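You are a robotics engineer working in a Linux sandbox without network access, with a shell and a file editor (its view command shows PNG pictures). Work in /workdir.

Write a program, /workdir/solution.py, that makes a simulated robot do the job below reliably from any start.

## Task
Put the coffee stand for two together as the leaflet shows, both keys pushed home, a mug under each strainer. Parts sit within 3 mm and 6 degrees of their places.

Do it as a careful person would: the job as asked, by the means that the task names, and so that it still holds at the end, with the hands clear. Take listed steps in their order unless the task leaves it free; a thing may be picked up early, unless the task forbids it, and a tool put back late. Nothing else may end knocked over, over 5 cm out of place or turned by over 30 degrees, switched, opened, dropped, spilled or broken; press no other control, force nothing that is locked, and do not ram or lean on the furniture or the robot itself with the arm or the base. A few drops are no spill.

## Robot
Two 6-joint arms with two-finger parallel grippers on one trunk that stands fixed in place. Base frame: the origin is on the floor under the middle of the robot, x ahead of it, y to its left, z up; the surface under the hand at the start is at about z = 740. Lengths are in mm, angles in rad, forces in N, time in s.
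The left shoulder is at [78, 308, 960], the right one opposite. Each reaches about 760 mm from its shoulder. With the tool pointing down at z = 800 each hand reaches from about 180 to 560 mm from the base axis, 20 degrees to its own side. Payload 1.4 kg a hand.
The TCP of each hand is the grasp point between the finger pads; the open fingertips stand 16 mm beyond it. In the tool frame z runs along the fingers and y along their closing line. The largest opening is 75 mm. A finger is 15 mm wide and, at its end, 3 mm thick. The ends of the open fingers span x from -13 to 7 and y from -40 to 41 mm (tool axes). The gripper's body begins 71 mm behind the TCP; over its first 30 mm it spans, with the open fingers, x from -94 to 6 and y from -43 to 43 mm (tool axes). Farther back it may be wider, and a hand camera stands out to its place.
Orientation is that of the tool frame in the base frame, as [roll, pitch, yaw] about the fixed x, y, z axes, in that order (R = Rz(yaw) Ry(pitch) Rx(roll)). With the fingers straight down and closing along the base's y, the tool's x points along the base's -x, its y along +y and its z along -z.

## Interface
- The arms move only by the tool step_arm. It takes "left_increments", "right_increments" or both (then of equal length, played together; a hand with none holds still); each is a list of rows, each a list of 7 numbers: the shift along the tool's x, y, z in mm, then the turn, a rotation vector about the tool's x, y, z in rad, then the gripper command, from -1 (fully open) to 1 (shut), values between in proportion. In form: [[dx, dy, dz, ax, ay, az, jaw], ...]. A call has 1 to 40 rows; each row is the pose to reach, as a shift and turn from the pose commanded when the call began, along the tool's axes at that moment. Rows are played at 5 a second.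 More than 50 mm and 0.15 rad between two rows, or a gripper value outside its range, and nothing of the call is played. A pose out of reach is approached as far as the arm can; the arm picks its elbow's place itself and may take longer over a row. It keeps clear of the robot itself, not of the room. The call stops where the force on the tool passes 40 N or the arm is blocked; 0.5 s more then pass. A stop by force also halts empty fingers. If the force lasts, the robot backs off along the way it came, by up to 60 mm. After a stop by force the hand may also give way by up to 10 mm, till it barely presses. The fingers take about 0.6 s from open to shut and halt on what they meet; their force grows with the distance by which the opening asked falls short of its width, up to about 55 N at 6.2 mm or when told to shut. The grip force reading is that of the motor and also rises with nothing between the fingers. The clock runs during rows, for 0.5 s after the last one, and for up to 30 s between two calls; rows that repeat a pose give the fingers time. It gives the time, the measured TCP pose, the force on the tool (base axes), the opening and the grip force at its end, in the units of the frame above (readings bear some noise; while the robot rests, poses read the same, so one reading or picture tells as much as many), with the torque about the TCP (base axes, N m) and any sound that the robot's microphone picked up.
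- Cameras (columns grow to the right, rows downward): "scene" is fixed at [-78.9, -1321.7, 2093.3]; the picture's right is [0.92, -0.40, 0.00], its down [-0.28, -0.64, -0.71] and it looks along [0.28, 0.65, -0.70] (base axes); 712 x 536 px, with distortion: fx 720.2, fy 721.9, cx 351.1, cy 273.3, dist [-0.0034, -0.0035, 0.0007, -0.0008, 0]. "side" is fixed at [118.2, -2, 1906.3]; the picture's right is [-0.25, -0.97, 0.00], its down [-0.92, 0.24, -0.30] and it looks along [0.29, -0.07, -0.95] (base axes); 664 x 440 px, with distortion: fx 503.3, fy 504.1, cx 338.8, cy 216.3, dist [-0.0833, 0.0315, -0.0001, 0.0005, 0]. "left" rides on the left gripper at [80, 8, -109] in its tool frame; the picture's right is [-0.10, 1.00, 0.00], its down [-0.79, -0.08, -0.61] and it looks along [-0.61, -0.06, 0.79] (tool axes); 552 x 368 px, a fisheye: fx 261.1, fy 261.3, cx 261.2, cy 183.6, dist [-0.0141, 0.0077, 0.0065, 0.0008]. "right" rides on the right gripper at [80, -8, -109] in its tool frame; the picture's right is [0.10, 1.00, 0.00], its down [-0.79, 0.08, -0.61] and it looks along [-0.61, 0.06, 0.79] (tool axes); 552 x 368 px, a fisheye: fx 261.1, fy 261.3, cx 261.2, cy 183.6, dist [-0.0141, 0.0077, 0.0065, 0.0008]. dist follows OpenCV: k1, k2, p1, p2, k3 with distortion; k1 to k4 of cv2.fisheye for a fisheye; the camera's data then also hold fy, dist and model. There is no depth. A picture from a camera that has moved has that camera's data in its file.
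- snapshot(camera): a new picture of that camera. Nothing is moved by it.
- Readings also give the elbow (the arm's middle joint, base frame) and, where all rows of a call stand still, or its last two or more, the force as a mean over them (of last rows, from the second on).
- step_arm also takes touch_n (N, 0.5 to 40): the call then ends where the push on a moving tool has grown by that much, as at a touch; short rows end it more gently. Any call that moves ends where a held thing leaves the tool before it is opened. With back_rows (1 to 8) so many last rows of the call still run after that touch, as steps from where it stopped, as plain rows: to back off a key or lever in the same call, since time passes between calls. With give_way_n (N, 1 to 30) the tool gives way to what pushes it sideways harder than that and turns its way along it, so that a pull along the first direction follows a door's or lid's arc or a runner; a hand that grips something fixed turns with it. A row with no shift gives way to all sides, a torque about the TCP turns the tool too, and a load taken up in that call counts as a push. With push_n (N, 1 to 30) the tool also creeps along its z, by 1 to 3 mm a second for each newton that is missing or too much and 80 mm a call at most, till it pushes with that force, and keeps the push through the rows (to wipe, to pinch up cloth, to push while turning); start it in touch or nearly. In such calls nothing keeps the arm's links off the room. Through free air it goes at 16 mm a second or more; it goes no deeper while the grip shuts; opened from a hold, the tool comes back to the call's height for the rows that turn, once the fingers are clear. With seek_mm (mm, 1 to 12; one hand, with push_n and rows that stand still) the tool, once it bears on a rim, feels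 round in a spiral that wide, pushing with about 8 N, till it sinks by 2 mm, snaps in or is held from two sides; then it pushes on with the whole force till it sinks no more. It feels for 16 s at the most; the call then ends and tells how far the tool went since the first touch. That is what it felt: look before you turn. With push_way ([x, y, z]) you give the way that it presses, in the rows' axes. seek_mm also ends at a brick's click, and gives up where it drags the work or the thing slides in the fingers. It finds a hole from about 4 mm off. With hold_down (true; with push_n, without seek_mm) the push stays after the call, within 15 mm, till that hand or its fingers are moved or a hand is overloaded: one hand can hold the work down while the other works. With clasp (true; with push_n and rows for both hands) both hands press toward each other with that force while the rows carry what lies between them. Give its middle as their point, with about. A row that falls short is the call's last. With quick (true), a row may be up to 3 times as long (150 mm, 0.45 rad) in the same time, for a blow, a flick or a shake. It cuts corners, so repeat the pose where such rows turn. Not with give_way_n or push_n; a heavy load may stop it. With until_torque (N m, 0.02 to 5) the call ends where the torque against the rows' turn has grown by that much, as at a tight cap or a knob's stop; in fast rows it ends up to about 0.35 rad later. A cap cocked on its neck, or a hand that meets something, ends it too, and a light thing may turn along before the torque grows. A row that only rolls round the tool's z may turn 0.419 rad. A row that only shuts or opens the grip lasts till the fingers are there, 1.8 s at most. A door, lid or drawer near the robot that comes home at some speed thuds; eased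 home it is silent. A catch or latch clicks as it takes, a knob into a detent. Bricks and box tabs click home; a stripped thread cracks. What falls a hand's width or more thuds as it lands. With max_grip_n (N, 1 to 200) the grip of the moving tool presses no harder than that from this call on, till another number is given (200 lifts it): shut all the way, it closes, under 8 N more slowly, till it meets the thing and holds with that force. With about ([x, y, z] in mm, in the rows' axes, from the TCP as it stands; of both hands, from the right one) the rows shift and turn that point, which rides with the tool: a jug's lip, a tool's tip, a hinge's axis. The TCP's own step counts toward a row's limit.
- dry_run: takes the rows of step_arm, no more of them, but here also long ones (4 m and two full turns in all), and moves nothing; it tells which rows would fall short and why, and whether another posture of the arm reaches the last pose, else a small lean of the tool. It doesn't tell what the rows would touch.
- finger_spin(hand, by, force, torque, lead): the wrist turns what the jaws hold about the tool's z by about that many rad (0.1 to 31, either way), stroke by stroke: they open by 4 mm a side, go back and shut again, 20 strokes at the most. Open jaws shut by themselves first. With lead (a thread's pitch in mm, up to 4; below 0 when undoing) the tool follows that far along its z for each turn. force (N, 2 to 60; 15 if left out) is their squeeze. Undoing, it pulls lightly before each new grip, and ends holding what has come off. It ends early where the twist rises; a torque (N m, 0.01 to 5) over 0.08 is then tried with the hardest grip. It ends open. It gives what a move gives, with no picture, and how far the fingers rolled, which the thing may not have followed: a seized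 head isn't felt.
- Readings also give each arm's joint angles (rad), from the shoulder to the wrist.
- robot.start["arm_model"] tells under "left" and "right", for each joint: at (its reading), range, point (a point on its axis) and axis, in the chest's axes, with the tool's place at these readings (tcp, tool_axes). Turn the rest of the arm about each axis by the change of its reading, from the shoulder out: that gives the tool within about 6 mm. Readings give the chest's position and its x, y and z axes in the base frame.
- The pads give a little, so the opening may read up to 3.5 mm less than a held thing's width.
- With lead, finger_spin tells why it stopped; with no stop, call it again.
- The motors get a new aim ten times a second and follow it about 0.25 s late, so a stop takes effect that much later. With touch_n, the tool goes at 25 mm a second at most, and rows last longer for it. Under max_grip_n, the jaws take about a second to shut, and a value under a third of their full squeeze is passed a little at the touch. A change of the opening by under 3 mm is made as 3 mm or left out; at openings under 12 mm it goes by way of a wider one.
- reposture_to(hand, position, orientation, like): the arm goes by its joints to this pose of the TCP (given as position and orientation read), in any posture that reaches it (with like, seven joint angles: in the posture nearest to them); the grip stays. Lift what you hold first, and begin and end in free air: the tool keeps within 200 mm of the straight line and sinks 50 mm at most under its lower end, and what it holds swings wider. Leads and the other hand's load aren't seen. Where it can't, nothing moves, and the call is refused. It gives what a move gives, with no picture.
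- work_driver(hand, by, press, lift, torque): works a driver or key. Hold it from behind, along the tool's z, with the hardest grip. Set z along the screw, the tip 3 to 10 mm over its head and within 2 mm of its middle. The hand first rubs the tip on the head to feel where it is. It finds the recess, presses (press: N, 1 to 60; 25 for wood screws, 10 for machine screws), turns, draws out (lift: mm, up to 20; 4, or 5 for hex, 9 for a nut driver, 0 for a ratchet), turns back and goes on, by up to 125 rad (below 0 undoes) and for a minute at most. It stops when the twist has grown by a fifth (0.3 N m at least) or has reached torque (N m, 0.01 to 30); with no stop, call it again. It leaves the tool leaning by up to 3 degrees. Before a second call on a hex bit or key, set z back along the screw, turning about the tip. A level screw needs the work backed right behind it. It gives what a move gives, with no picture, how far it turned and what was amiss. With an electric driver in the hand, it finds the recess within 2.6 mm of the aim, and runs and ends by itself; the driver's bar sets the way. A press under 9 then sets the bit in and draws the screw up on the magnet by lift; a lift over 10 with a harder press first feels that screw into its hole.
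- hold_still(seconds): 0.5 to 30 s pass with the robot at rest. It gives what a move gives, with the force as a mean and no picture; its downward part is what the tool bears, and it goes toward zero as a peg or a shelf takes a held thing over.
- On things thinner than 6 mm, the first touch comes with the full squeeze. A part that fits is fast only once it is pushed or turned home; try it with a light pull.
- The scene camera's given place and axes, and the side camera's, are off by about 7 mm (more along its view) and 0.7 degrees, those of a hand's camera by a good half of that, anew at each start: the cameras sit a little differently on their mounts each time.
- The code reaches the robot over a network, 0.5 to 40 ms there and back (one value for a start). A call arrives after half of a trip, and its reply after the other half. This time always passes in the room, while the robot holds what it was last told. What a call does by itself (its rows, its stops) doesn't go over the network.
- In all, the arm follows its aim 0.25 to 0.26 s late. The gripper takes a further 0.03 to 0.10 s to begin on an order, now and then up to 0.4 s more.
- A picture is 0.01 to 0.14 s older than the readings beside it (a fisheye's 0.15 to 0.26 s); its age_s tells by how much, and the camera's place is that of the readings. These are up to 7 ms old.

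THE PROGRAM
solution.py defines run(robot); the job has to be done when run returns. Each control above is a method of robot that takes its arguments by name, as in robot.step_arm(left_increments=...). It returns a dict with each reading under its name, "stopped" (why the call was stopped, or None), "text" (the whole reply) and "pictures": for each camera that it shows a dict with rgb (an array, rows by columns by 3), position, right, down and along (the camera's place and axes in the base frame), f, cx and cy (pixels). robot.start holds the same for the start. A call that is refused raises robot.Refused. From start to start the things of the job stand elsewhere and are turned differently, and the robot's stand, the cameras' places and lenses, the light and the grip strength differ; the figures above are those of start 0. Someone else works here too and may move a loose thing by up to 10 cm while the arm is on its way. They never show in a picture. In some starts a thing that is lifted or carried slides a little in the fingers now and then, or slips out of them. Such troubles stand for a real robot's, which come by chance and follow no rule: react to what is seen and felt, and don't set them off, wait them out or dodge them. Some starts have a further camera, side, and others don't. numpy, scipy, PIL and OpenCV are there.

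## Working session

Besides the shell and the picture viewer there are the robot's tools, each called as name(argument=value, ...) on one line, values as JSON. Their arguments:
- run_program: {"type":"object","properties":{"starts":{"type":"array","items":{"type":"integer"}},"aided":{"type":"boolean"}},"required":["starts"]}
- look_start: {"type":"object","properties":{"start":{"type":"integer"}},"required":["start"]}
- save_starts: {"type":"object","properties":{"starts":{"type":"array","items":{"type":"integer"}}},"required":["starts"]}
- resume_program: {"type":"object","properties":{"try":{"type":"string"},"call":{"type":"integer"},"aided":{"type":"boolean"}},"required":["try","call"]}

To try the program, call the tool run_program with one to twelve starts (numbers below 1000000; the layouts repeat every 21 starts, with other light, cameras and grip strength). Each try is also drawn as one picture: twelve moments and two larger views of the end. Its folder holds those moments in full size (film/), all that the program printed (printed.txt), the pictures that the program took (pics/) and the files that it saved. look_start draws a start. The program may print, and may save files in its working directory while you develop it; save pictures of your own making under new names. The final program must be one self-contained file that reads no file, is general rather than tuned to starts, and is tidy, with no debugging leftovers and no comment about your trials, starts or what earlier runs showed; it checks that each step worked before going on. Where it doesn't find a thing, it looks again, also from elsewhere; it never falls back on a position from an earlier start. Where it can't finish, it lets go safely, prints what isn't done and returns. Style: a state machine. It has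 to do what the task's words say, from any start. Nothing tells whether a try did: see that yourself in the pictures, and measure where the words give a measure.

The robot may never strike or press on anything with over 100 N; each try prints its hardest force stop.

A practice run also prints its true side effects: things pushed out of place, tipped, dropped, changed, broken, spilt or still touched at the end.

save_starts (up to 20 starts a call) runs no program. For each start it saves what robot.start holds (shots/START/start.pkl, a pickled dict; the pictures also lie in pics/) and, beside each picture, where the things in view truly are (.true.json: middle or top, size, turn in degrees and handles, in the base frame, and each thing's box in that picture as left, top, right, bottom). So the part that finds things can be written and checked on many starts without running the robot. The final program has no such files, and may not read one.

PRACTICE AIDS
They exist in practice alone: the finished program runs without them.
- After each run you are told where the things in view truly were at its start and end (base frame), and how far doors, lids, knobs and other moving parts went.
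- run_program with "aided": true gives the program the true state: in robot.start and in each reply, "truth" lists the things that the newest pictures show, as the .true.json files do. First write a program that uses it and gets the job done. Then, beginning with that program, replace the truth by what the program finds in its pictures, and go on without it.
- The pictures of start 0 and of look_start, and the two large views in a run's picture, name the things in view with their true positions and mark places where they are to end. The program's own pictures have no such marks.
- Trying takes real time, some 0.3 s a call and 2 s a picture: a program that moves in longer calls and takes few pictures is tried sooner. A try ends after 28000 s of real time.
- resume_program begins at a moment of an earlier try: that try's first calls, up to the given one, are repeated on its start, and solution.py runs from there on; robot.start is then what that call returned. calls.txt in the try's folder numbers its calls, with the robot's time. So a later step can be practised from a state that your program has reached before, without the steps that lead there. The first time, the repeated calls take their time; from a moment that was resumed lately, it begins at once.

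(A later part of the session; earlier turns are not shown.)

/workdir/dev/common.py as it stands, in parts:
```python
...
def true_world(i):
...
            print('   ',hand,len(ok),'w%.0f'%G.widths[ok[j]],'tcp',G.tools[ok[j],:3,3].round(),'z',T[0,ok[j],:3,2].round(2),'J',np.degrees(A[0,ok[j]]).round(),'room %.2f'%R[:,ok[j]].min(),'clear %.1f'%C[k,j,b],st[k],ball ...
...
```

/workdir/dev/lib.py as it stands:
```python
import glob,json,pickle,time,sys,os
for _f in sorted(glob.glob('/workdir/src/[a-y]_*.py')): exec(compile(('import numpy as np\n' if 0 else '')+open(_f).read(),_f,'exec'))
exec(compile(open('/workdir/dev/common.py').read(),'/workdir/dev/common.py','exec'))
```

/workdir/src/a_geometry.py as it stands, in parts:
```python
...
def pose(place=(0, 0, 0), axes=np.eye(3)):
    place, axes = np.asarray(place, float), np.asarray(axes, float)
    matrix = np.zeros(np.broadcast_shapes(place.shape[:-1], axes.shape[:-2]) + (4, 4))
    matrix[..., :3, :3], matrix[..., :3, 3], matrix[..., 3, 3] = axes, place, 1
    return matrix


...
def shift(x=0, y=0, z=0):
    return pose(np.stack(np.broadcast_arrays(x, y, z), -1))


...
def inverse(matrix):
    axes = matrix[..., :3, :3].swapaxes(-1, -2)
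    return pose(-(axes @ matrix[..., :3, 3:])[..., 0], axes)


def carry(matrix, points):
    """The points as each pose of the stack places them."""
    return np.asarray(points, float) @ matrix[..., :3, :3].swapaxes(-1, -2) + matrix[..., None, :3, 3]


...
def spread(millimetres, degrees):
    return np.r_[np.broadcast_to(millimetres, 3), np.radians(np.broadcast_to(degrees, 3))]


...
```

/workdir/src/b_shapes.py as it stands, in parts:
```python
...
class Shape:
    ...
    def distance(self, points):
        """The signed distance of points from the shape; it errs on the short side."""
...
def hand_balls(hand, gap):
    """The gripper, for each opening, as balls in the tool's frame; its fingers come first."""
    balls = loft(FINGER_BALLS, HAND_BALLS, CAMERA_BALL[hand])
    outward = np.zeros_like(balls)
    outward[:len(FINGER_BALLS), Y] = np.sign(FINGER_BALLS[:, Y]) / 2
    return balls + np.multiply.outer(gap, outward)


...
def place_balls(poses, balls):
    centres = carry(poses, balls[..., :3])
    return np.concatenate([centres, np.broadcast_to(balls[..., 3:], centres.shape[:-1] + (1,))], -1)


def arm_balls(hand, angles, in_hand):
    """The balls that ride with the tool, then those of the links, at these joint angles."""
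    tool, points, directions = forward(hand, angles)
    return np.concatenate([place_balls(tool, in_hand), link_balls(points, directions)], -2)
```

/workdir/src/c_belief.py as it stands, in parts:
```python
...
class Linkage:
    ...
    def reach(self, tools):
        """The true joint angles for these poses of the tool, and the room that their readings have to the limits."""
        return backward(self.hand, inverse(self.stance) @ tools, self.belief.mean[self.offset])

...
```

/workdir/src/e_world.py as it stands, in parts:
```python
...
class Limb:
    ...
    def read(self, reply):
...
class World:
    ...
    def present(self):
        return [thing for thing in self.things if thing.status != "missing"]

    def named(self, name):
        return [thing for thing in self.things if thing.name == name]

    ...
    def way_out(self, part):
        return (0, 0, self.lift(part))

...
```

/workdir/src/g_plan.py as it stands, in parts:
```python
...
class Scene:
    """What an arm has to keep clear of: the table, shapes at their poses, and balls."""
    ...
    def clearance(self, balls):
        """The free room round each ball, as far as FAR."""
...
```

```bash
cd /workdir; cat >> dev/common.py <<'EOF'
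def ballname(b,n):
    nf=len(FINGER_BALLS)
    return 'fing%.0f'%FINGER_BALLS[b,2] if b<nf else 'palm' if b<nf+12 else 'motor' if b<nf+15 else 'stalk' if b<nf+19 else 'cam' if b==nf+19 else 'upper' if b<n-10 else 'fore' if b<n-3 else 'wrist'
def why(w,p,placed,way,top=4,things=None,G=None):
    G=G or p.kind.grasps;things=things or [t for t in w.present() if t is not p];sc=Scene(things);out=[]
    for hand in HANDS:
        L=w.limbs[hand].linkage;st=[(0,0),(0,STAND_OFF),(1,0),(0,18),(.4,0)]
        T=np.array([pose(s*np.array(way,float))@placed@G.tools@shift(z=-b) for s,b in st]);A,R=L.reach(T)
        ok=np.flatnonzero(R.min(0)>0.05)
        if not len(ok): print('   ',hand,'no IK, best room %.2f'%R.min(0).max(),R[:,R.min(0).argmax()]);continue
        Bs=np.array([place_balls(L.stance,arm_balls(hand,A[k,ok],hand_balls(hand,(G.widths if s else G.openings)[ok]))) for k,(s,b) in enumerate(st)])
        C=sc.clearance(Bs);C[...,:len(FINGER_BALLS)]-=1.5;C[...,len(FINGER_BALLS):]-=6
        for j in np.argsort(-C.min((0,2)))[:top]:
            k,b=np.unravel_index(C[:,j].argmin(),C[:,j].shape);ball=Bs[k,j,b]
            d={t.name:t.shape.distance(carry(inverse(t.pose),ball[None,:3]))[0] for t in things};d['table']=ball[2]-TABLE;d['trunk']=TRUNK.distance(ball[None,:3])[0]
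            print('   ',hand,len(ok),'w%.0f'%G.widths[ok[j]],'tcp',G.tools[ok[j],:3,3].round(),'z',T[0,ok[j],:3,2].round(2),'J',np.degrees(A[0,ok[j]]).round(),'room %.2f'%R[:,ok[j]].min(),'clear %.1f'%C[k,j,b],st[k],ballname(b,C.shape[-1]),min(d,key=d.get))
def advance(w,B,upto):
    for name,seats in STEPS:
        if name==upto: return B@seats
        for p,s in zip(w.named(name),B@seats): p.put('fitted',s,spread(.3,.1))
EOF
cat > dev/t_why.py <<'EOF'
exec(open('/workdir/dev/lib.py').read())
name=sys.argv[1];mode=sys.argv[2]
for i in map(int,sys.argv[3:]):
    w,B=true_world(i)
    if 'f' in mode: seats=B@dict(STEPS)[name]
    else: seats=advance(w,B,name)
    if 't' in mode:
        for p in w.named(name):
            print(i,name,p.pose[:3,3].round(),'yaw',np.degrees(np.arctan2(p.pose[1,0],p.pose[0,0])).round());why(w,p,p.pose,w.way_out(p),2)
    if 's' in mode:
        p=w.named(name)[0]
        for s in seats:
            print(i,'seat',s[:3,3].round());why(w,p,s@shift(x=-6*(name=='key')),s[:3,:3]@p.kind.entry,2)
EOF
python3 dev/t_why.py dish t 0 3 10 17 19;  python3 dev/t_why.py mug t 5; python3 dev/t_why.py post t 0 11 19
```

```text
0 dish [322.  13. 740.] yaw -67.0
    left 223 w70 tcp [-1. -0. 22.] z [ 0. -0. -1.] J [-48.  48.  87.  44.  -0.   4.] room 0.60 clear 4.3 (0, 0) fing14 table
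    left 223 w70 tcp [-1. -1. 22.] z [ 0. -0. -1.] J [-47.  48.  88.  44.   0. -10.] room 0.60 clear 4.3 (0, 0) fing14 table
    right 214 w70 tcp [-2.  0. 22.] z [ 0. -0. -1.] J [ 45.  41. 101.  38.  -0. 112.] room 0.11 clear 4.3 (0, 0) fing14 table
    right 214 w70 tcp [ 1.  0. 22.] z [ 0. -0. -1.] J [ 55.  48.  88.  44.  -0. -58.] room 0.61 clear 4.3 (0, 0) fing14 table
0 dish [ 584. -582.  740.] yaw 156.0
    left no IK, best room -4.33 [-4.33 -3.44 -4.22 -4.04 -4.28]
    right 71 w70 tcp [ 5.  5. 19.] z [ 0.66  0.25 -0.71] J [-36.  69.  55.  28.  36. -47.] room 0.51 clear -13.6 (1, 0) fing-48 strainer
    right 71 w70 tcp [ 3.  3. 16.] z [ 0.66  0.25 -0.71] J [-36.  69.  54.  28.  36. -47.] room 0.50 clear -16.4 (1, 0) fing-48 strainer
3 dish [ 555. -390.  740.] yaw -44.0
    left no IK, best room -1.47 [-1.47 -0.59 -1.32 -1.18 -1.4 ]
    right 170 w70 tcp [ 1. -1. 22.] z [ 0.  0. -1.] J [ -6.  67.  51.  62.   0. -82.] room 0.29 clear 4.3 (0, 0) fing14 table
    right 170 w70 tcp [ 1. -1. 22.] z [-0.  0. -1.] J [ -5.  63.  58.  59.   0. -96.] room 0.35 clear 4.3 (0, 0) fing14 table
3 dish [ 701. -475.  740.] yaw -107.0
    left no IK, best room -3.99 [-3.99 -3.1  -3.88 -3.7  -3.94]
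    right 47 w70 tcp [-0. -7. 19.] z [ 0.68 -0.21 -0.71] J [-15.  76.  43.  16.  -1.   1.] room 0.27 clear -7.8 (0, 55.0) palm rack
    right 47 w70 tcp [-2. -6. 19.] z [ 0.6  -0.37 -0.71] J [-13.  78.  38.  21. -14.  14.] room 0.16 clear -7.9 (0, 55.0) fing-48 rack
10 dish [ 613. -288.  740.] yaw -31.0
    left no IK, best room -0.78 [-0.78  0.09 -0.63 -0.5  -0.72]
    right 98 w70 tcp [-0. -1. 22.] z [ 0.13  0.22 -0.97] J [ -7.  67.  54.  52.  14. 115.] room 0.06 clear 3.5 (0, 0) fing14 table
    right 98 w70 tcp [-1.  0. 22.] z [ 0.13 -0.23 -0.97] J [  10.   70.   48.   56.  -14. -110.] room 0.14 clear 3.5 (0, 0) fing14 table
10 dish [ 706. -454.  740.] yaw -64.0
    left no IK, best room -3.78 [-3.78 -2.88 -3.66 -3.48 -3.73]
    right 50 w70 tcp [-6. -3. 19.] z [ 0.59 -0.4  -0.71] J [-10.  80.  34.  23. -17.  17.] room 0.12 clear -7.8 (0, 55.0) palm rack
    right 50 w70 tcp [-4. -2. 16.] z [ 0.59 -0.4  -0.71] J [-10.  81.  32.  24. -17.  17.] room 0.09 clear -9.9 (0, 55.0) palm rack
17 dish [ 428. -815.  740.] yaw 35.0
    left no IK, best room -6.74 [-6.74 -5.84 -6.65 -6.44 -6.7 ]
    right 55 w70 tcp [-5.  5. 19.] z [ 0.7  -0.12 -0.71] J [-61.  81.  30.  37.  33. -41.] room 0.06 clear -10.4 (0, 0) palm rack
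    right 55 w70 tcp [-2.  4. 16.] z [ 0.64 -0.3  -0.71] J [-59.  71.  52.  17.  23. -26.] room 0.44 clear -19.2 (0, 18) palm rack
17 dish [ 532. -552.  740.] yaw 26.0
    left no IK, best room -3.47 [-3.47 -2.58 -3.36 -3.18 -3.42]
    right 125 w70 tcp [-1. -1. 22.] z [ 0.  0. -1.] J [ -24.   71.   42.   67.    0. -110.] room 0.13 clear 4.3 (0, 0) fing14 table
    right 125 w70 tcp [ 0.  1. 22.] z [-0.02 -0.26 -0.97] J [ -19.   66.   56.   54.  -14. -106.] room 0.21 clear 3.5 (0, 0) fing14 table
19 dish [ 653. -430.  740.] yaw -137.0
    left no IK, best room -2.93 [-2.93 -2.05 -2.81 -2.64 -2.88]
    right 65 w70 tcp [-1. -4. 16.] z [ 0.33 -0.62 -0.71] J [ -5.  74.  45.  33. -36.  47.] room 0.29 clear -1.4 (0, 55.0) palm rack
    right 65 w70 tcp [-2. -6. 19.] z [ 0.33 -0.62 -0.71] J [ -5.  73.  46.  33. -36.  47.] room 0.30 clear -2.4 (0, 55.0) palm rack
19 dish [ 678. -230.  740.] yaw 119.0
    left no IK, best room -0.91 [-0.91 -0.04 -0.76 -0.62 -0.84]
    right 52 w70 tcp [ 0.  7. 19.] z [ 0.62  0.34 -0.71] J [  3.  65.  64.   9.  18. -19.] room 0.78 clear 1.4 (0, 0) fing14 table
    right 52 w70 tcp [ 2.  6. 19.] z [ 0.69  0.17 -0.71] J [ 5. 63. 69.  3.  6. -6.] room 0.95 clear 1.4 (0, 0) fing14 table
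5 mug [ 252. -238.  740.] yaw -40.0
    left 63 w55 tcp [-1.  1. 47.] z [-0.09 -0.49 -0.87] J [-68.  63.  55.  36. -15.  28.] room 0.47 clear 22.4 (0, 55.0) upper trunk
    left 63 w55 tcp [-1.  1. 47.] z [-0.12 -0.7  -0.71] J [-65.  53.  81.   7. -24.  26.] room 1.09 clear 18.0 (1, 0) upper trunk
    right 163 w55 tcp [ 1. -1. 47.] z [-0.04  0.5  -0.87] J [  5.   4. 151.  25.  30. -90.] room 0.32 clear 24.0 (0, 0) palm trunk
    right 163 w55 tcp [ 1. -1. 48.] z [-0.04 -0.25 -0.97] J [ 35.  20. 136.  35. -11. -44.] room 0.67 clear 24.0 (0, 0) palm table
5 mug [ 684. -505.  740.] yaw 77.0
    left no IK, best room -4.42 [-4.42 -3.6  -4.33 -4.15 -4.38]
    right 15 w55 tcp [ 1.  1. 47.] z [ 0.46 -0.73 -0.5 ] J [-10.  73.  50.   8. -40.  29.] room 0.40 clear -5.8 (0, 0) cam board
    right 15 w55 tcp [-0.  1. 47.] z [ 0.83  0.25 -0.5 ] J [-25.  70.  56.   2.  36. -25.] room 0.55 clear -7.2 (0, 55.0) fing-48 rack
0 post [452. 173. 749.] yaw -179.0
    left 52 w50 tcp [10.  0. 38.] z [-0. -0. -1.] J [-15.  62.  61.  57.  -0. -16.] room 0.39 clear 1.3 (0, 0) fing14 table
    left 52 w50 tcp [10.  0. 62.] z [-0. -0. -1.] J [-14.  70.  46.  64.  -0. -15.] room 0.22 clear 1.3 (0, 0) fing14 table
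    right 34 w50 tcp [ 4.  0. 55.] z [ 0.87  0.02 -0.5 ] J [ 55.  80.  41.  13. -45.  35.] room 0.25 clear -27.3 (0, 0) cam table
    right 34 w50 tcp [ 4.  0. 31.] z [ 0.87  0.02 -0.5 ] J [ 57.  76.  51.  10. -46.  37.] room 0.45 clear -27.3 (0, 0) cam table
0 post [463. 279. 749.] yaw 175.0
    left 50 w50 tcp [  9.   0. 132.] z [ 0.26 -0.02 -0.97] J [-3. 70. 44. 50. -0.  1.] room 0.24 clear -0.3 (0, 0) fing14 table
    left 50 w50 tcp [ 9.  0. 36.] z [ 0.26 -0.02 -0.97] J [-3. 46. 91. 27. -0.  2.] room 0.94 clear -0.3 (0, 0) fing14 table
    right 4 w18 tcp [-0. -1. 39.] z [ 0.77  0.64 -0.  ] J [ 52. 104.  35. -49. -12.  90.] room 0.15 clear -49.0 (0, 0) palm table
    right 4 w18 tcp [ 0.  0. 41.] z [ 0.34  0.94 -0.  ] J [ 51. 104.  35. -49.  19. -90.] room 0.15 clear -49.0 (0, 18) palm table
11 post [466. -25. 749.] yaw 138.0
    left 38 w50 tcp [ 8.  0. 58.] z [ 0.37 -0.33 -0.87] J [-39.  65.  59.  26.  -2.   3.] room 0.61 clear -1.5 (0, 0) fing14 table
    left 38 w50 tcp [ 8.  0. 82.] z [ 0.37 -0.33 -0.87] J [-39.  73.  42.  35.  -2.   3.] room 0.21 clear -1.5 (0, 0) fing14 table
    right 95 w50 tcp [10.  0. 42.] z [-0.  0. -1.] J [  34.   62.   62.   56.    0. -104.] room 0.25 clear 1.3 (0, 0) fing14 table
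    right 95 w50 tcp [10.  0. 66.] z [-0.  0. -1.] J [  32.   64.   58.   58.    0. -106.] room 0.20 clear 1.3 (0, 0) fing14 table
11 post [582.  24. 749.] yaw 127.0
    left 29 w50 tcp [ 6.  0. 56.] z [ 0.43 -0.56 -0.71] J [-27.  73.  48.  17. -18.  19.] room 0.37 clear -2.2 (0, 0) fing14 table
    left 29 w50 tcp [ 6.  0. 32.] z [ 0.43 -0.56 -0.71] J [-25.  67.  62.  10. -19.  20.] room 0.72 clear -2.2 (0, 0) fing14 table
    right 27 w18 tcp [ -0.   0. 159.] z [ 0.62  0.79 -0.  ] J [  4. 102.  40. -52.  48.  90.] room 0.22 clear -49.0 (0, 0) palm table
    right 27 w18 tcp [ -0.  -1. 161.] z [ 0.14  0.99 -0.  ] J [  4. 103.  37. -50.  78. -90.] room 0.07 clear -49.0 (0, 0) palm table
19 post [391. 202. 749.] yaw -178.0
    left 58 w50 tcp [10.  0. 62.] z [-0. -0. -1.] J [-12.  52.  81.  47.  -0. -14.] room 0.56 clear 1.3 (0, 0) fing14 table
    left 58 w50 tcp [ 10.   0. 110.] z [-0. -0. -1.] J [-11.  63.  59.  58.  -0. -13.] room 0.38 clear 1.3 (0, 0) fing14 table
    right 39 w50 tcp [ 4.  0. 79.] z [ 0.87  0.03 -0.5 ] J [ 60.  84.  34.  20. -47.  39.] room 0.13 clear -27.3 (0, 0) cam table
    right 39 w50 tcp [ 4.  0. 31.] z [ 0.87  0.03 -0.5 ] J [ 64.  75.  52.  15. -50.  44.] room 0.47 clear -27.3 (0, 0) cam table
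19 post [438. 319. 749.] yaw -178.0
    left 52 w50 tcp [  9.   0. 156.] z [ 0.26  0.01 -0.97] J [ 3. 70. 46. 50. -0.  1.] room 0.26 clear -0.3 (0, 0) fing14 table
    left 52 w50 tcp [ 9.  0. 36.] z [ 0.26  0.01 -0.97] J [  3.  42. 100.  23.  -0.   1.] room 1.00 clear -0.3 (0, 0) fing14 table
    right no IK, best room -0.19 [-0.19  0.41  0.03  0.09 -0.1 ]
```

```bash
cd /workdir; python3 dev/t_why.py board t 0 2 13; python3 dev/t_why.py board ft 0 2 5 13; python3 dev/t_why.py board s 0 1 5; python3 dev/t_why.py key s 0 2 7 8;  python3 dev/t_why.py key t 4 6 11 12; python3 dev/t_why.py crest t 11;  python3 dev/t_why.py crest s 3 4 5
```

```text
0 board [650. -50. 752.] yaw -90.0
    left no IK, best room -0.28 [-0.22  0.1  -0.28 -0.11 -0.24]
    right 6 w40 tcp [ -0. -10.  14.] z [ 0.71 -0.   -0.71] J [ 27.  69.  54.  15. -19.  20.] room 0.50 clear -11.1 (0, 0) cam dish
    right 6 w40 tcp [-0. -7. 12.] z [ 0.71 -0.   -0.71] J [ 27.  70.  53.  15. -19.  20.] room 0.46 clear -11.5 (0, 0) cam base
2 board [650.   0. 752.] yaw -90.0
    left 1 w40 tcp [ -0. -10.  14.] z [ 0.71 -0.   -0.71] J [-31.  80.  32.  28.  22. -23.] room 0.07 clear -11.1 (0, 0) cam base
    right 1 w40 tcp [ -0. -10.  14.] z [ 0.71 -0.   -0.71] J [ 31.  80.  32.  28. -22.  23.] room 0.07 clear -11.1 (0, 0) cam dish
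13 board [ 642. -103.  752.] yaw -90.0
    left no IK, best room -0.50 [-0.45 -0.31 -0.5  -0.4  -0.47]
    right 6 w40 tcp [ -0. -10.  14.] z [ 0.71 -0.   -0.71] J [ 22.  61.  71.   6. -15.  16.] room 0.97 clear -8.7 (0, 0) cam base
    right 6 w40 tcp [-0. -7. 12.] z [ 0.71 -0.   -0.71] J [ 22.  62.  69.   6. -15.  16.] room 0.95 clear -11.5 (0, 0) cam base
0 board [650. -50. 752.] yaw -90.0
    left no IK, best room -0.28 [-0.22  0.1  -0.28 -0.11 -0.24]
    right 6 w65 tcp [126.  -7.  17.] z [ 0.5   0.   -0.87] J [13. 70. 45. 35. -6. 11.] room 0.25 clear 4.5 (0, 0) fing-32 mug
    right 6 w65 tcp [126.  -5.  13.] z [ 0.5   0.   -0.87] J [13. 71. 44. 36. -6. 11.] room 0.23 clear 2.9 (0, 0) fing-48 mug
2 board [650.   0. 752.] yaw -90.0
    left 1 w40 tcp [ -0. -10.  14.] z [ 0.71 -0.   -0.71] J [-31.  80.  32.  28.  22. -23.] room 0.07 clear -8.7 (0, 0) cam base
    right 1 w40 tcp [ -0. -10.  14.] z [ 0.71 -0.   -0.71] J [ 31.  80.  32.  28. -22.  23.] room 0.07 clear -8.7 (0, 0) cam base
5 board [ 665. -218.  752.] yaw 83.0
    left no IK, best room -1.99 [-1.95 -1.79 -1.99 -1.89 -1.96]
    right 9 w40 tcp [ 0.  7. 17.] z [ 0.5  -0.06 -0.87] J [ 9. 74. 37. 40. -8. 14.] room 0.11 clear -1.3 (0, 0) fing14 battens
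    right 9 w65 tcp [-126.    7.   17.] z [ 0.5  -0.06 -0.87] J [-4. 65. 55. 30. -2.  3.] room 0.48 clear -1.3 (0, 0) fing14 battens
13 board [ 642. -103.  752.] yaw -90.0
    left no IK, best room -0.50 [-0.45 -0.31 -0.5  -0.4  -0.47]
    right 6 w65 tcp [126.  -3.  10.] z [ 0.5   0.   -0.87] J [ 8. 66. 55. 29. -4.  7.] room 0.50 clear 2.5 (0, 0) fing9 battens
    right 6 w65 tcp [126.  -7.  17.] z [ 0.5   0.   -0.87] J [ 8. 64. 57. 29. -4.  7.] room 0.55 clear 2.5 (0, 0) fing14 battens
0 seat [495. -50. 948.]
    left 9 w65 tcp [-126.   -7.   17.] z [ 0.5   0.   -0.87] J [-30.  32.  69.  53.  15. -27.] room 0.33 clear 23.0 (0.4, 0) fing14 mug
    left 9 w65 tcp [-126.   -5.   13.] z [ 0.5   0.   -0.87] J [-30.  32.  69.  52.  15. -27.] room 0.34 clear 21.1 (0, 0) palm mug
    right 16 w40 tcp [-0. -4.  9.] z [ 0.71 -0.   -0.71] J [ 36.  25.  88.  29. -25.  27.] room 0.79 clear 24.0 (0, 0) palm post
    right 16 w40 tcp [-0. -7. 12.] z [ 0.71 -0.   -0.71] J [ 36.  24.  88.  29. -25.  27.] room 0.78 clear 24.0 (0, 0) palm post
1 seat [445.  50. 948.]
    left 28 w40 tcp [-0. -4.  9.] z [ 0.71 -0.   -0.71] J [-40.  16.  99.  28.  27. -31.] room 0.81 clear 24.0 (0, 0) palm post
    left 28 w40 tcp [-0. -7. 12.] z [ 0.71 -0.   -0.71] J [-41.  16.  99.  28.  27. -31.] room 0.80 clear 24.0 (0, 0) palm post
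    right 15 w40 tcp [-0. -4.  9.] z [ 0.71 -0.   -0.71] J [ 50.  33.  73.  41. -33.  40.] room 0.57 clear 24.0 (0, 0) palm post
    right 15 w40 tcp [-0. -7. 12.] z [ 0.71 -0.   -0.71] J [ 50.  33.  73.  41. -33.  40.] room 0.55 clear 24.0 (0, 0) palm post
5 seat [ 495. -200.  948.]
    left no IK, best room -0.34 [ 0.14  0.18 -0.34  0.17 -0.04]
    right 16 w40 tcp [-0. -4.  9.] z [ 0.71 -0.   -0.71] J [ 16.   9. 109.  18. -11.  12.] room 0.97 clear 24.0 (0, 0) palm post
    right 16 w40 tcp [-0. -7. 12.] z [ 0.71 -0.   -0.71] J [ 16.   9. 109.  19. -11.  12.] room 0.96 clear 24.0 (0, 0) palm post
0 seat [495.  73. 962.]
    left 49 w18 tcp [-26.   0.  20.] z [ 0.   -0.71 -0.71] J [ -6.  37.  73.  64. -45. -99.] room 0.17 clear 2.9 (0, 0) fing14 board
    left 49 w18 tcp [-22.   0.  20.] z [ 0.   -0.71 -0.71] J [ -7.  37.  73.  63. -45. -99.] room 0.18 clear 2.8 (0, 0) fing14 board
    right 24 w8 tcp [15.  0.  8.] z [-0.    0.97 -0.26] J [ 26.  38.  83.   0.  60. -28.] room 0.40 clear -18.1 (0, 0) stalk board
    right 24 w8 tcp [12.  0.  8.] z [-0.    0.97 -0.26] J [ 27.  38.  83.  -0.  60. -27.] room 0.41 clear -18.9 (0, 0) stalk board
0 seat [ 495. -173.  962.]
    left 21 w8 tcp [15.  0.  8.] z [-0.   -0.97 -0.26] J [-36.  50.  64.   1. -51.  20.] room 0.36 clear -18.1 (0, 0) stalk board
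    left 21 w8 tcp [12.  0.  8.] z [-0.   -0.97 -0.26] J [-36.  50.  63.   1. -51.  20.] room 0.33 clear -18.9 (0, 0) stalk board
    right no IK, best room -0.03 [ 0.24 -0.03  0.09  0.16  0.18]
2 seat [495. 123. 962.]
    left 12 w18 tcp [-20.   0.  18.] z [ 0.   -0.71 -0.71] J [ -0.  38.  71.  70. -45. -90.] room 0.05 clear 0.8 (0, 0) fing14 board
    left 12 w18 tcp [-21.   0.  17.] z [ 0.   -0.87 -0.5 ] J [  2.  42.  76.  66. -60. -86.] room 0.05 clear -0.6 (0, 0) fing2 board
    right 16 w8 tcp [15.  0.  8.] z [-0.    0.97 -0.26] J [ 31.  43.  76.  -1.  56. -23.] room 0.48 clear -18.1 (0, 0) stalk board
    right 16 w8 tcp [12.  0.  8.] z [-0.    0.97 -0.26] J [ 32.  43.  75.  -1.  55. -23.] room 0.49 clear -18.9 (0, 0) stalk board
2 seat [ 495. -123.  962.]
    left 16 w8 tcp [15.  0.  8.] z [-0.   -0.97 -0.26] J [-31.  43.  76.  -1. -56.  23.] room 0.48 clear -18.1 (0, 0) stalk board
    left 16 w8 tcp [12.  0.  8.] z [-0.   -0.97 -0.26] J [-32.  43.  75.  -1. -55.  23.] room 0.49 clear -18.9 (0, 0) stalk board
    right 12 w18 tcp [-20.   0.  18.] z [ 0.    0.71 -0.71] J [ 0. 38. 71. 70. 45. 90.] room 0.05 clear 0.8 (0, 0) fing14 board
    right 12 w18 tcp [-21.   0.  17.] z [ 0.    0.87 -0.5 ] J [-2. 42. 76. 66. 60. 86.] room 0.05 clear -0.6 (0, 0) fing2 board
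7 seat [445. 223. 962.]
    left no IK, best room -0.03 [ 0.22 -0.03  0.11  0.14  0.18]
    right 23 w8 tcp [15.  0.  8.] z [-0.    0.97 -0.26] J [ 43.  48.  69.  -5.  45. -15.] room 0.42 clear -18.1 (0, 0) stalk board
    right 23 w8 tcp [12.  0.  8.] z [-0.    0.97 -0.26] J [ 44.  48.  68.  -5.  44. -15.] room 0.39 clear -18.9 (0, 0) stalk board
7 seat [445. -23. 962.]
    left 32 w18 tcp [-8.  0. 18.] z [-0.   -0.71 -0.71] J [-33.  35.  64.  52. -36.  47.] room 0.45 clear 0.8 (0, 0) fing14 board
    left 32 w18 tcp [-12.   0.  18.] z [-0.   -0.71 -0.71] J [-33.  36.  64.  52. -36.  47.] room 0.43 clear 0.8 (0, 0) fing14 board
    right 56 w18 tcp [-24.   0.  21.] z [ 0.    0.5  -0.87] J [ 18.  27.  80.  62.  28. 111.] room 0.13 clear 3.0 (0, 0) fing14 board
    right 56 w18 tcp [-26.   0.  20.] z [ 0.    0.71 -0.71] J [ 14.  26.  91.  49.  43. 109.] room 0.15 clear 2.9 (0, 0) fing14 board
8 seat [ 445. -127.  962.]
    left 32 w18 tcp [-26.   0.  10.] z [ 0. -1.  0.] J [-31.  36. 106. -52. -59.  -0.] room 0.39 clear 2.0 (0, 0) fing14 board
    left 32 w18 tcp [-30.   0.  10.] z [ 0. -1.  0.] J [-30.  36. 107. -52. -60.  -0.] room 0.38 clear 2.0 (0, 0) fing14 board
    right 56 w18 tcp [-10.   0.  20.] z [-0.    0.5  -0.87] J [ 20.  28.  69.  71.  28. -67.] room 0.05 clear 1.5 (0, 0) fing14 board
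    right 56 w18 tcp [-14.   0.  20.] z [-0.    0.5  -0.87] J [ 21.  29.  68.  71.  28. -66.] room 0.06 clear 1.5 (0, 0) fing14 board
8 seat [ 445. -373.  962.]
    left no IK, best room -0.96 [-0.32  0.34 -0.96 -0.1  -0.57]
    right no IK, best room 0.02 [0.26 0.02 0.33 0.18 0.29]
4 key [477. 179. 740.] yaw 179.0
    left 40 w18 tcp [-12.   0.  21.] z [ 0.26 -0.   -0.97] J [-16.  47.  89.  29.   4. -14.] room 0.90 clear 2.7 (0, 0) fing-48 crest
    left 40 w18 tcp [-16.   0.  21.] z [ 0.26 -0.   -0.97] J [-16.  48.  88.  30.   4. -14.] room 0.89 clear 2.6 (0, 0) fing-48 crest
    right 24 w18 tcp [-7.  0. 16.] z [ 0.87 -0.02 -0.5 ] J [ 58.  79.  43.  16. -48.  40.] room 0.28 clear -24.3 (0, 0) cam table
    right 24 w18 tcp [-11.   0.  16.] z [ 0.87 -0.02 -0.5 ] J [ 58.  80.  42.  17. -48.  39.] room 0.25 clear -24.3 (0, 0) cam table
4 key [628.  72. 740.] yaw -145.0
    left 24 w18 tcp [-7.  0. 16.] z [ 0.71  0.5  -0.5 ] J [-32.  77.  46.  23.  53. -49.] room 0.33 clear -24.3 (0, 0) cam table
    left 24 w18 tcp [-11.   0.  16.] z [ 0.71  0.5  -0.5 ] J [-31.  77.  45.  23.  53. -49.] room 0.31 clear -24.3 (0, 0) cam table
    right 26 w8 tcp [13.  0. 14.] z [ 0.58  0.41 -0.71] J [33. 80. 35. 20.  1. -1.] room 0.13 clear -4.5 (0, 0) fore board
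    right 26 w8 tcp [11.  0. 12.] z [ 0.58  0.41 -0.71] J [33. 82. 32. 21.  1. -1.] room 0.10 clear -5.6 (0, 0) fing14 table
6 key [102. 855. 740.] yaw 10.0
    left no IK, best room -0.08 [ 0.02 -0.08 -0.02 -0.    0.01]
    right no IK, best room -8.91 [-8.91 -8.88 -8.82 -8.89 -8.87]
6 key [210. 383. 740.] yaw 158.0
    left 109 w18 tcp [-18.   0.  19.] z [-0.46  0.19 -0.87] J [  6.  39. 124.  44.  14.  25.] room 0.55 clear -10.9 (0, 55.0) fore board
    left 109 w18 tcp [-22.   0.  19.] z [-0.46  0.19 -0.87] J [  6.  40. 123.  44.  14.  25.] room 0.54 clear -10.9 (0, 55.0) fore board
    right no IK, best room -2.61 [-2.52 -2.61 -2.54 -2.54 -2.52]
11 key [492. 124. 740.] yaw -50.0
    left 48 w18 tcp [-22.   0.  22.] z [ 0. -0. -1.] J [-23.  61.  63.  56.  -0.  27.] room 0.40 clear 4.3 (0, 0) fing14 table
    left 48 w18 tcp [-18.   0.  22.] z [ 0. -0. -1.] J [-24.  62.  62.  57.  -0.  26.] room 0.39 clear 4.3 (0, 0) fing14 table
    right no IK, best room -1.23 [-1.14 -1.23 -1.18 -1.16 -1.15]
11 key [ 760. -332.  740.] yaw -50.0
    left no IK, best room -2.66 [-2.66 -1.79 -2.53 -2.37 -2.6 ]
    right no IK, best room -0.00 [-0.    0.41  0.08  0.14  0.04]
12 key [279. 328. 740.] yaw -104.0
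    left 115 w18 tcp [-18.   0.  22.] z [-0. -0. -1.] J [  1.  13. 149.  18.  -0. 105.] room 0.23 clear 4.3 (0, 0) fing14 table
    left 115 w18 tcp [-15.   0.  22.] z [-0. -0. -1.] J [ 20.  19. 140.  21.  -0. -56.] room 0.60 clear 4.3 (0, 0) fing14 table
    right 26 w8 tcp [13.  0. 14.] z [ 0.17  0.69 -0.71] J [70. 74. 47. 14.  4. -4.] room 0.35 clear -3.5 (0, 0) fing14 table
    right 26 w8 tcp [11.  0. 12.] z [ 0.17  0.69 -0.71] J [70. 75. 46. 14.  4. -4.] room 0.32 clear -5.6 (0, 0) fing14 table
12 key [649. 254. 740.] yaw 96.0
    left no IK, best room -0.80 [-0.69 -0.8  -0.73 -0.72 -0.7 ]
    right no IK, best room -1.98 [-1.98 -1.65 -1.85 -1.87 -1.92]
11 crest [750. -71. 744.] yaw -45.0
    left no IK, best room 0.03 [0.03 0.53 0.17 0.29 0.09]
    right no IK, best room -1.13 [-1.13 -0.99 -1.01 -1.08 -1.08]
3 seat [ 538. -100.  946.]
    left 13 w8 tcp [-8.  0. 49.] z [ 0.   -0.97 -0.26] J [-27.  49.  58.  14. -59.  27.] room 0.41 clear -1.5 (0, 0) stalk board
    left 13 w8 tcp [-0.  0. 47.] z [ 0.   -0.97 -0.26] J [-28.  50.  57.  13. -59.  26.] room 0.38 clear -1.5 (0, 0) stalk board
    right 7 w8 tcp [-14.   0.  41.] z [-0.    0.97 -0.26] J [  8.  42.  66.  46.  73. -62.] room 0.18 clear -8.3 (0, 0) stalk board
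    right 7 w8 tcp [-24.   0.  35.] z [-0.    0.87 -0.5 ] J [ 12.  47.  50.  63.  58. -67.] room 0.09 clear -9.0 (0, 0) cam board
4 seat [ 488. -250.  946.]
    left 16 w8 tcp [-22.   0.  39.] z [ 0.   -0.97 -0.26] J [-42.  61.  41.  10. -46.  16.] room 0.07 clear -1.5 (0, 0) stalk board
    left 16 w8 tcp [-30.   0.  41.] z [ 0.   -0.97 -0.26] J [-41.  58.  45.   9. -47.  17.] room 0.13 clear -1.5 (0, 0) stalk board
    right no IK, best room -0.14 [ 0.13 -0.14 -0.02  0.05  0.08]
5 seat [ 538. -200.  946.]
    left 13 w8 tcp [-40.   0.  33.] z [ 0.   -0.97 -0.26] J [-33.  61.  41.  15. -54.  22.] room 0.06 clear -3.2 (0, 0) palm board
    left 13 w8 tcp [-8.  0. 46.] z [ 0. -1.  0.] J [-34.  63.  50. -24. -56.  -0.] room 0.33 clear -7.5 (0, 55.0) palm board
    right no IK, best room -0.33 [-0.06 -0.33 -0.25 -0.24 -0.21]
```

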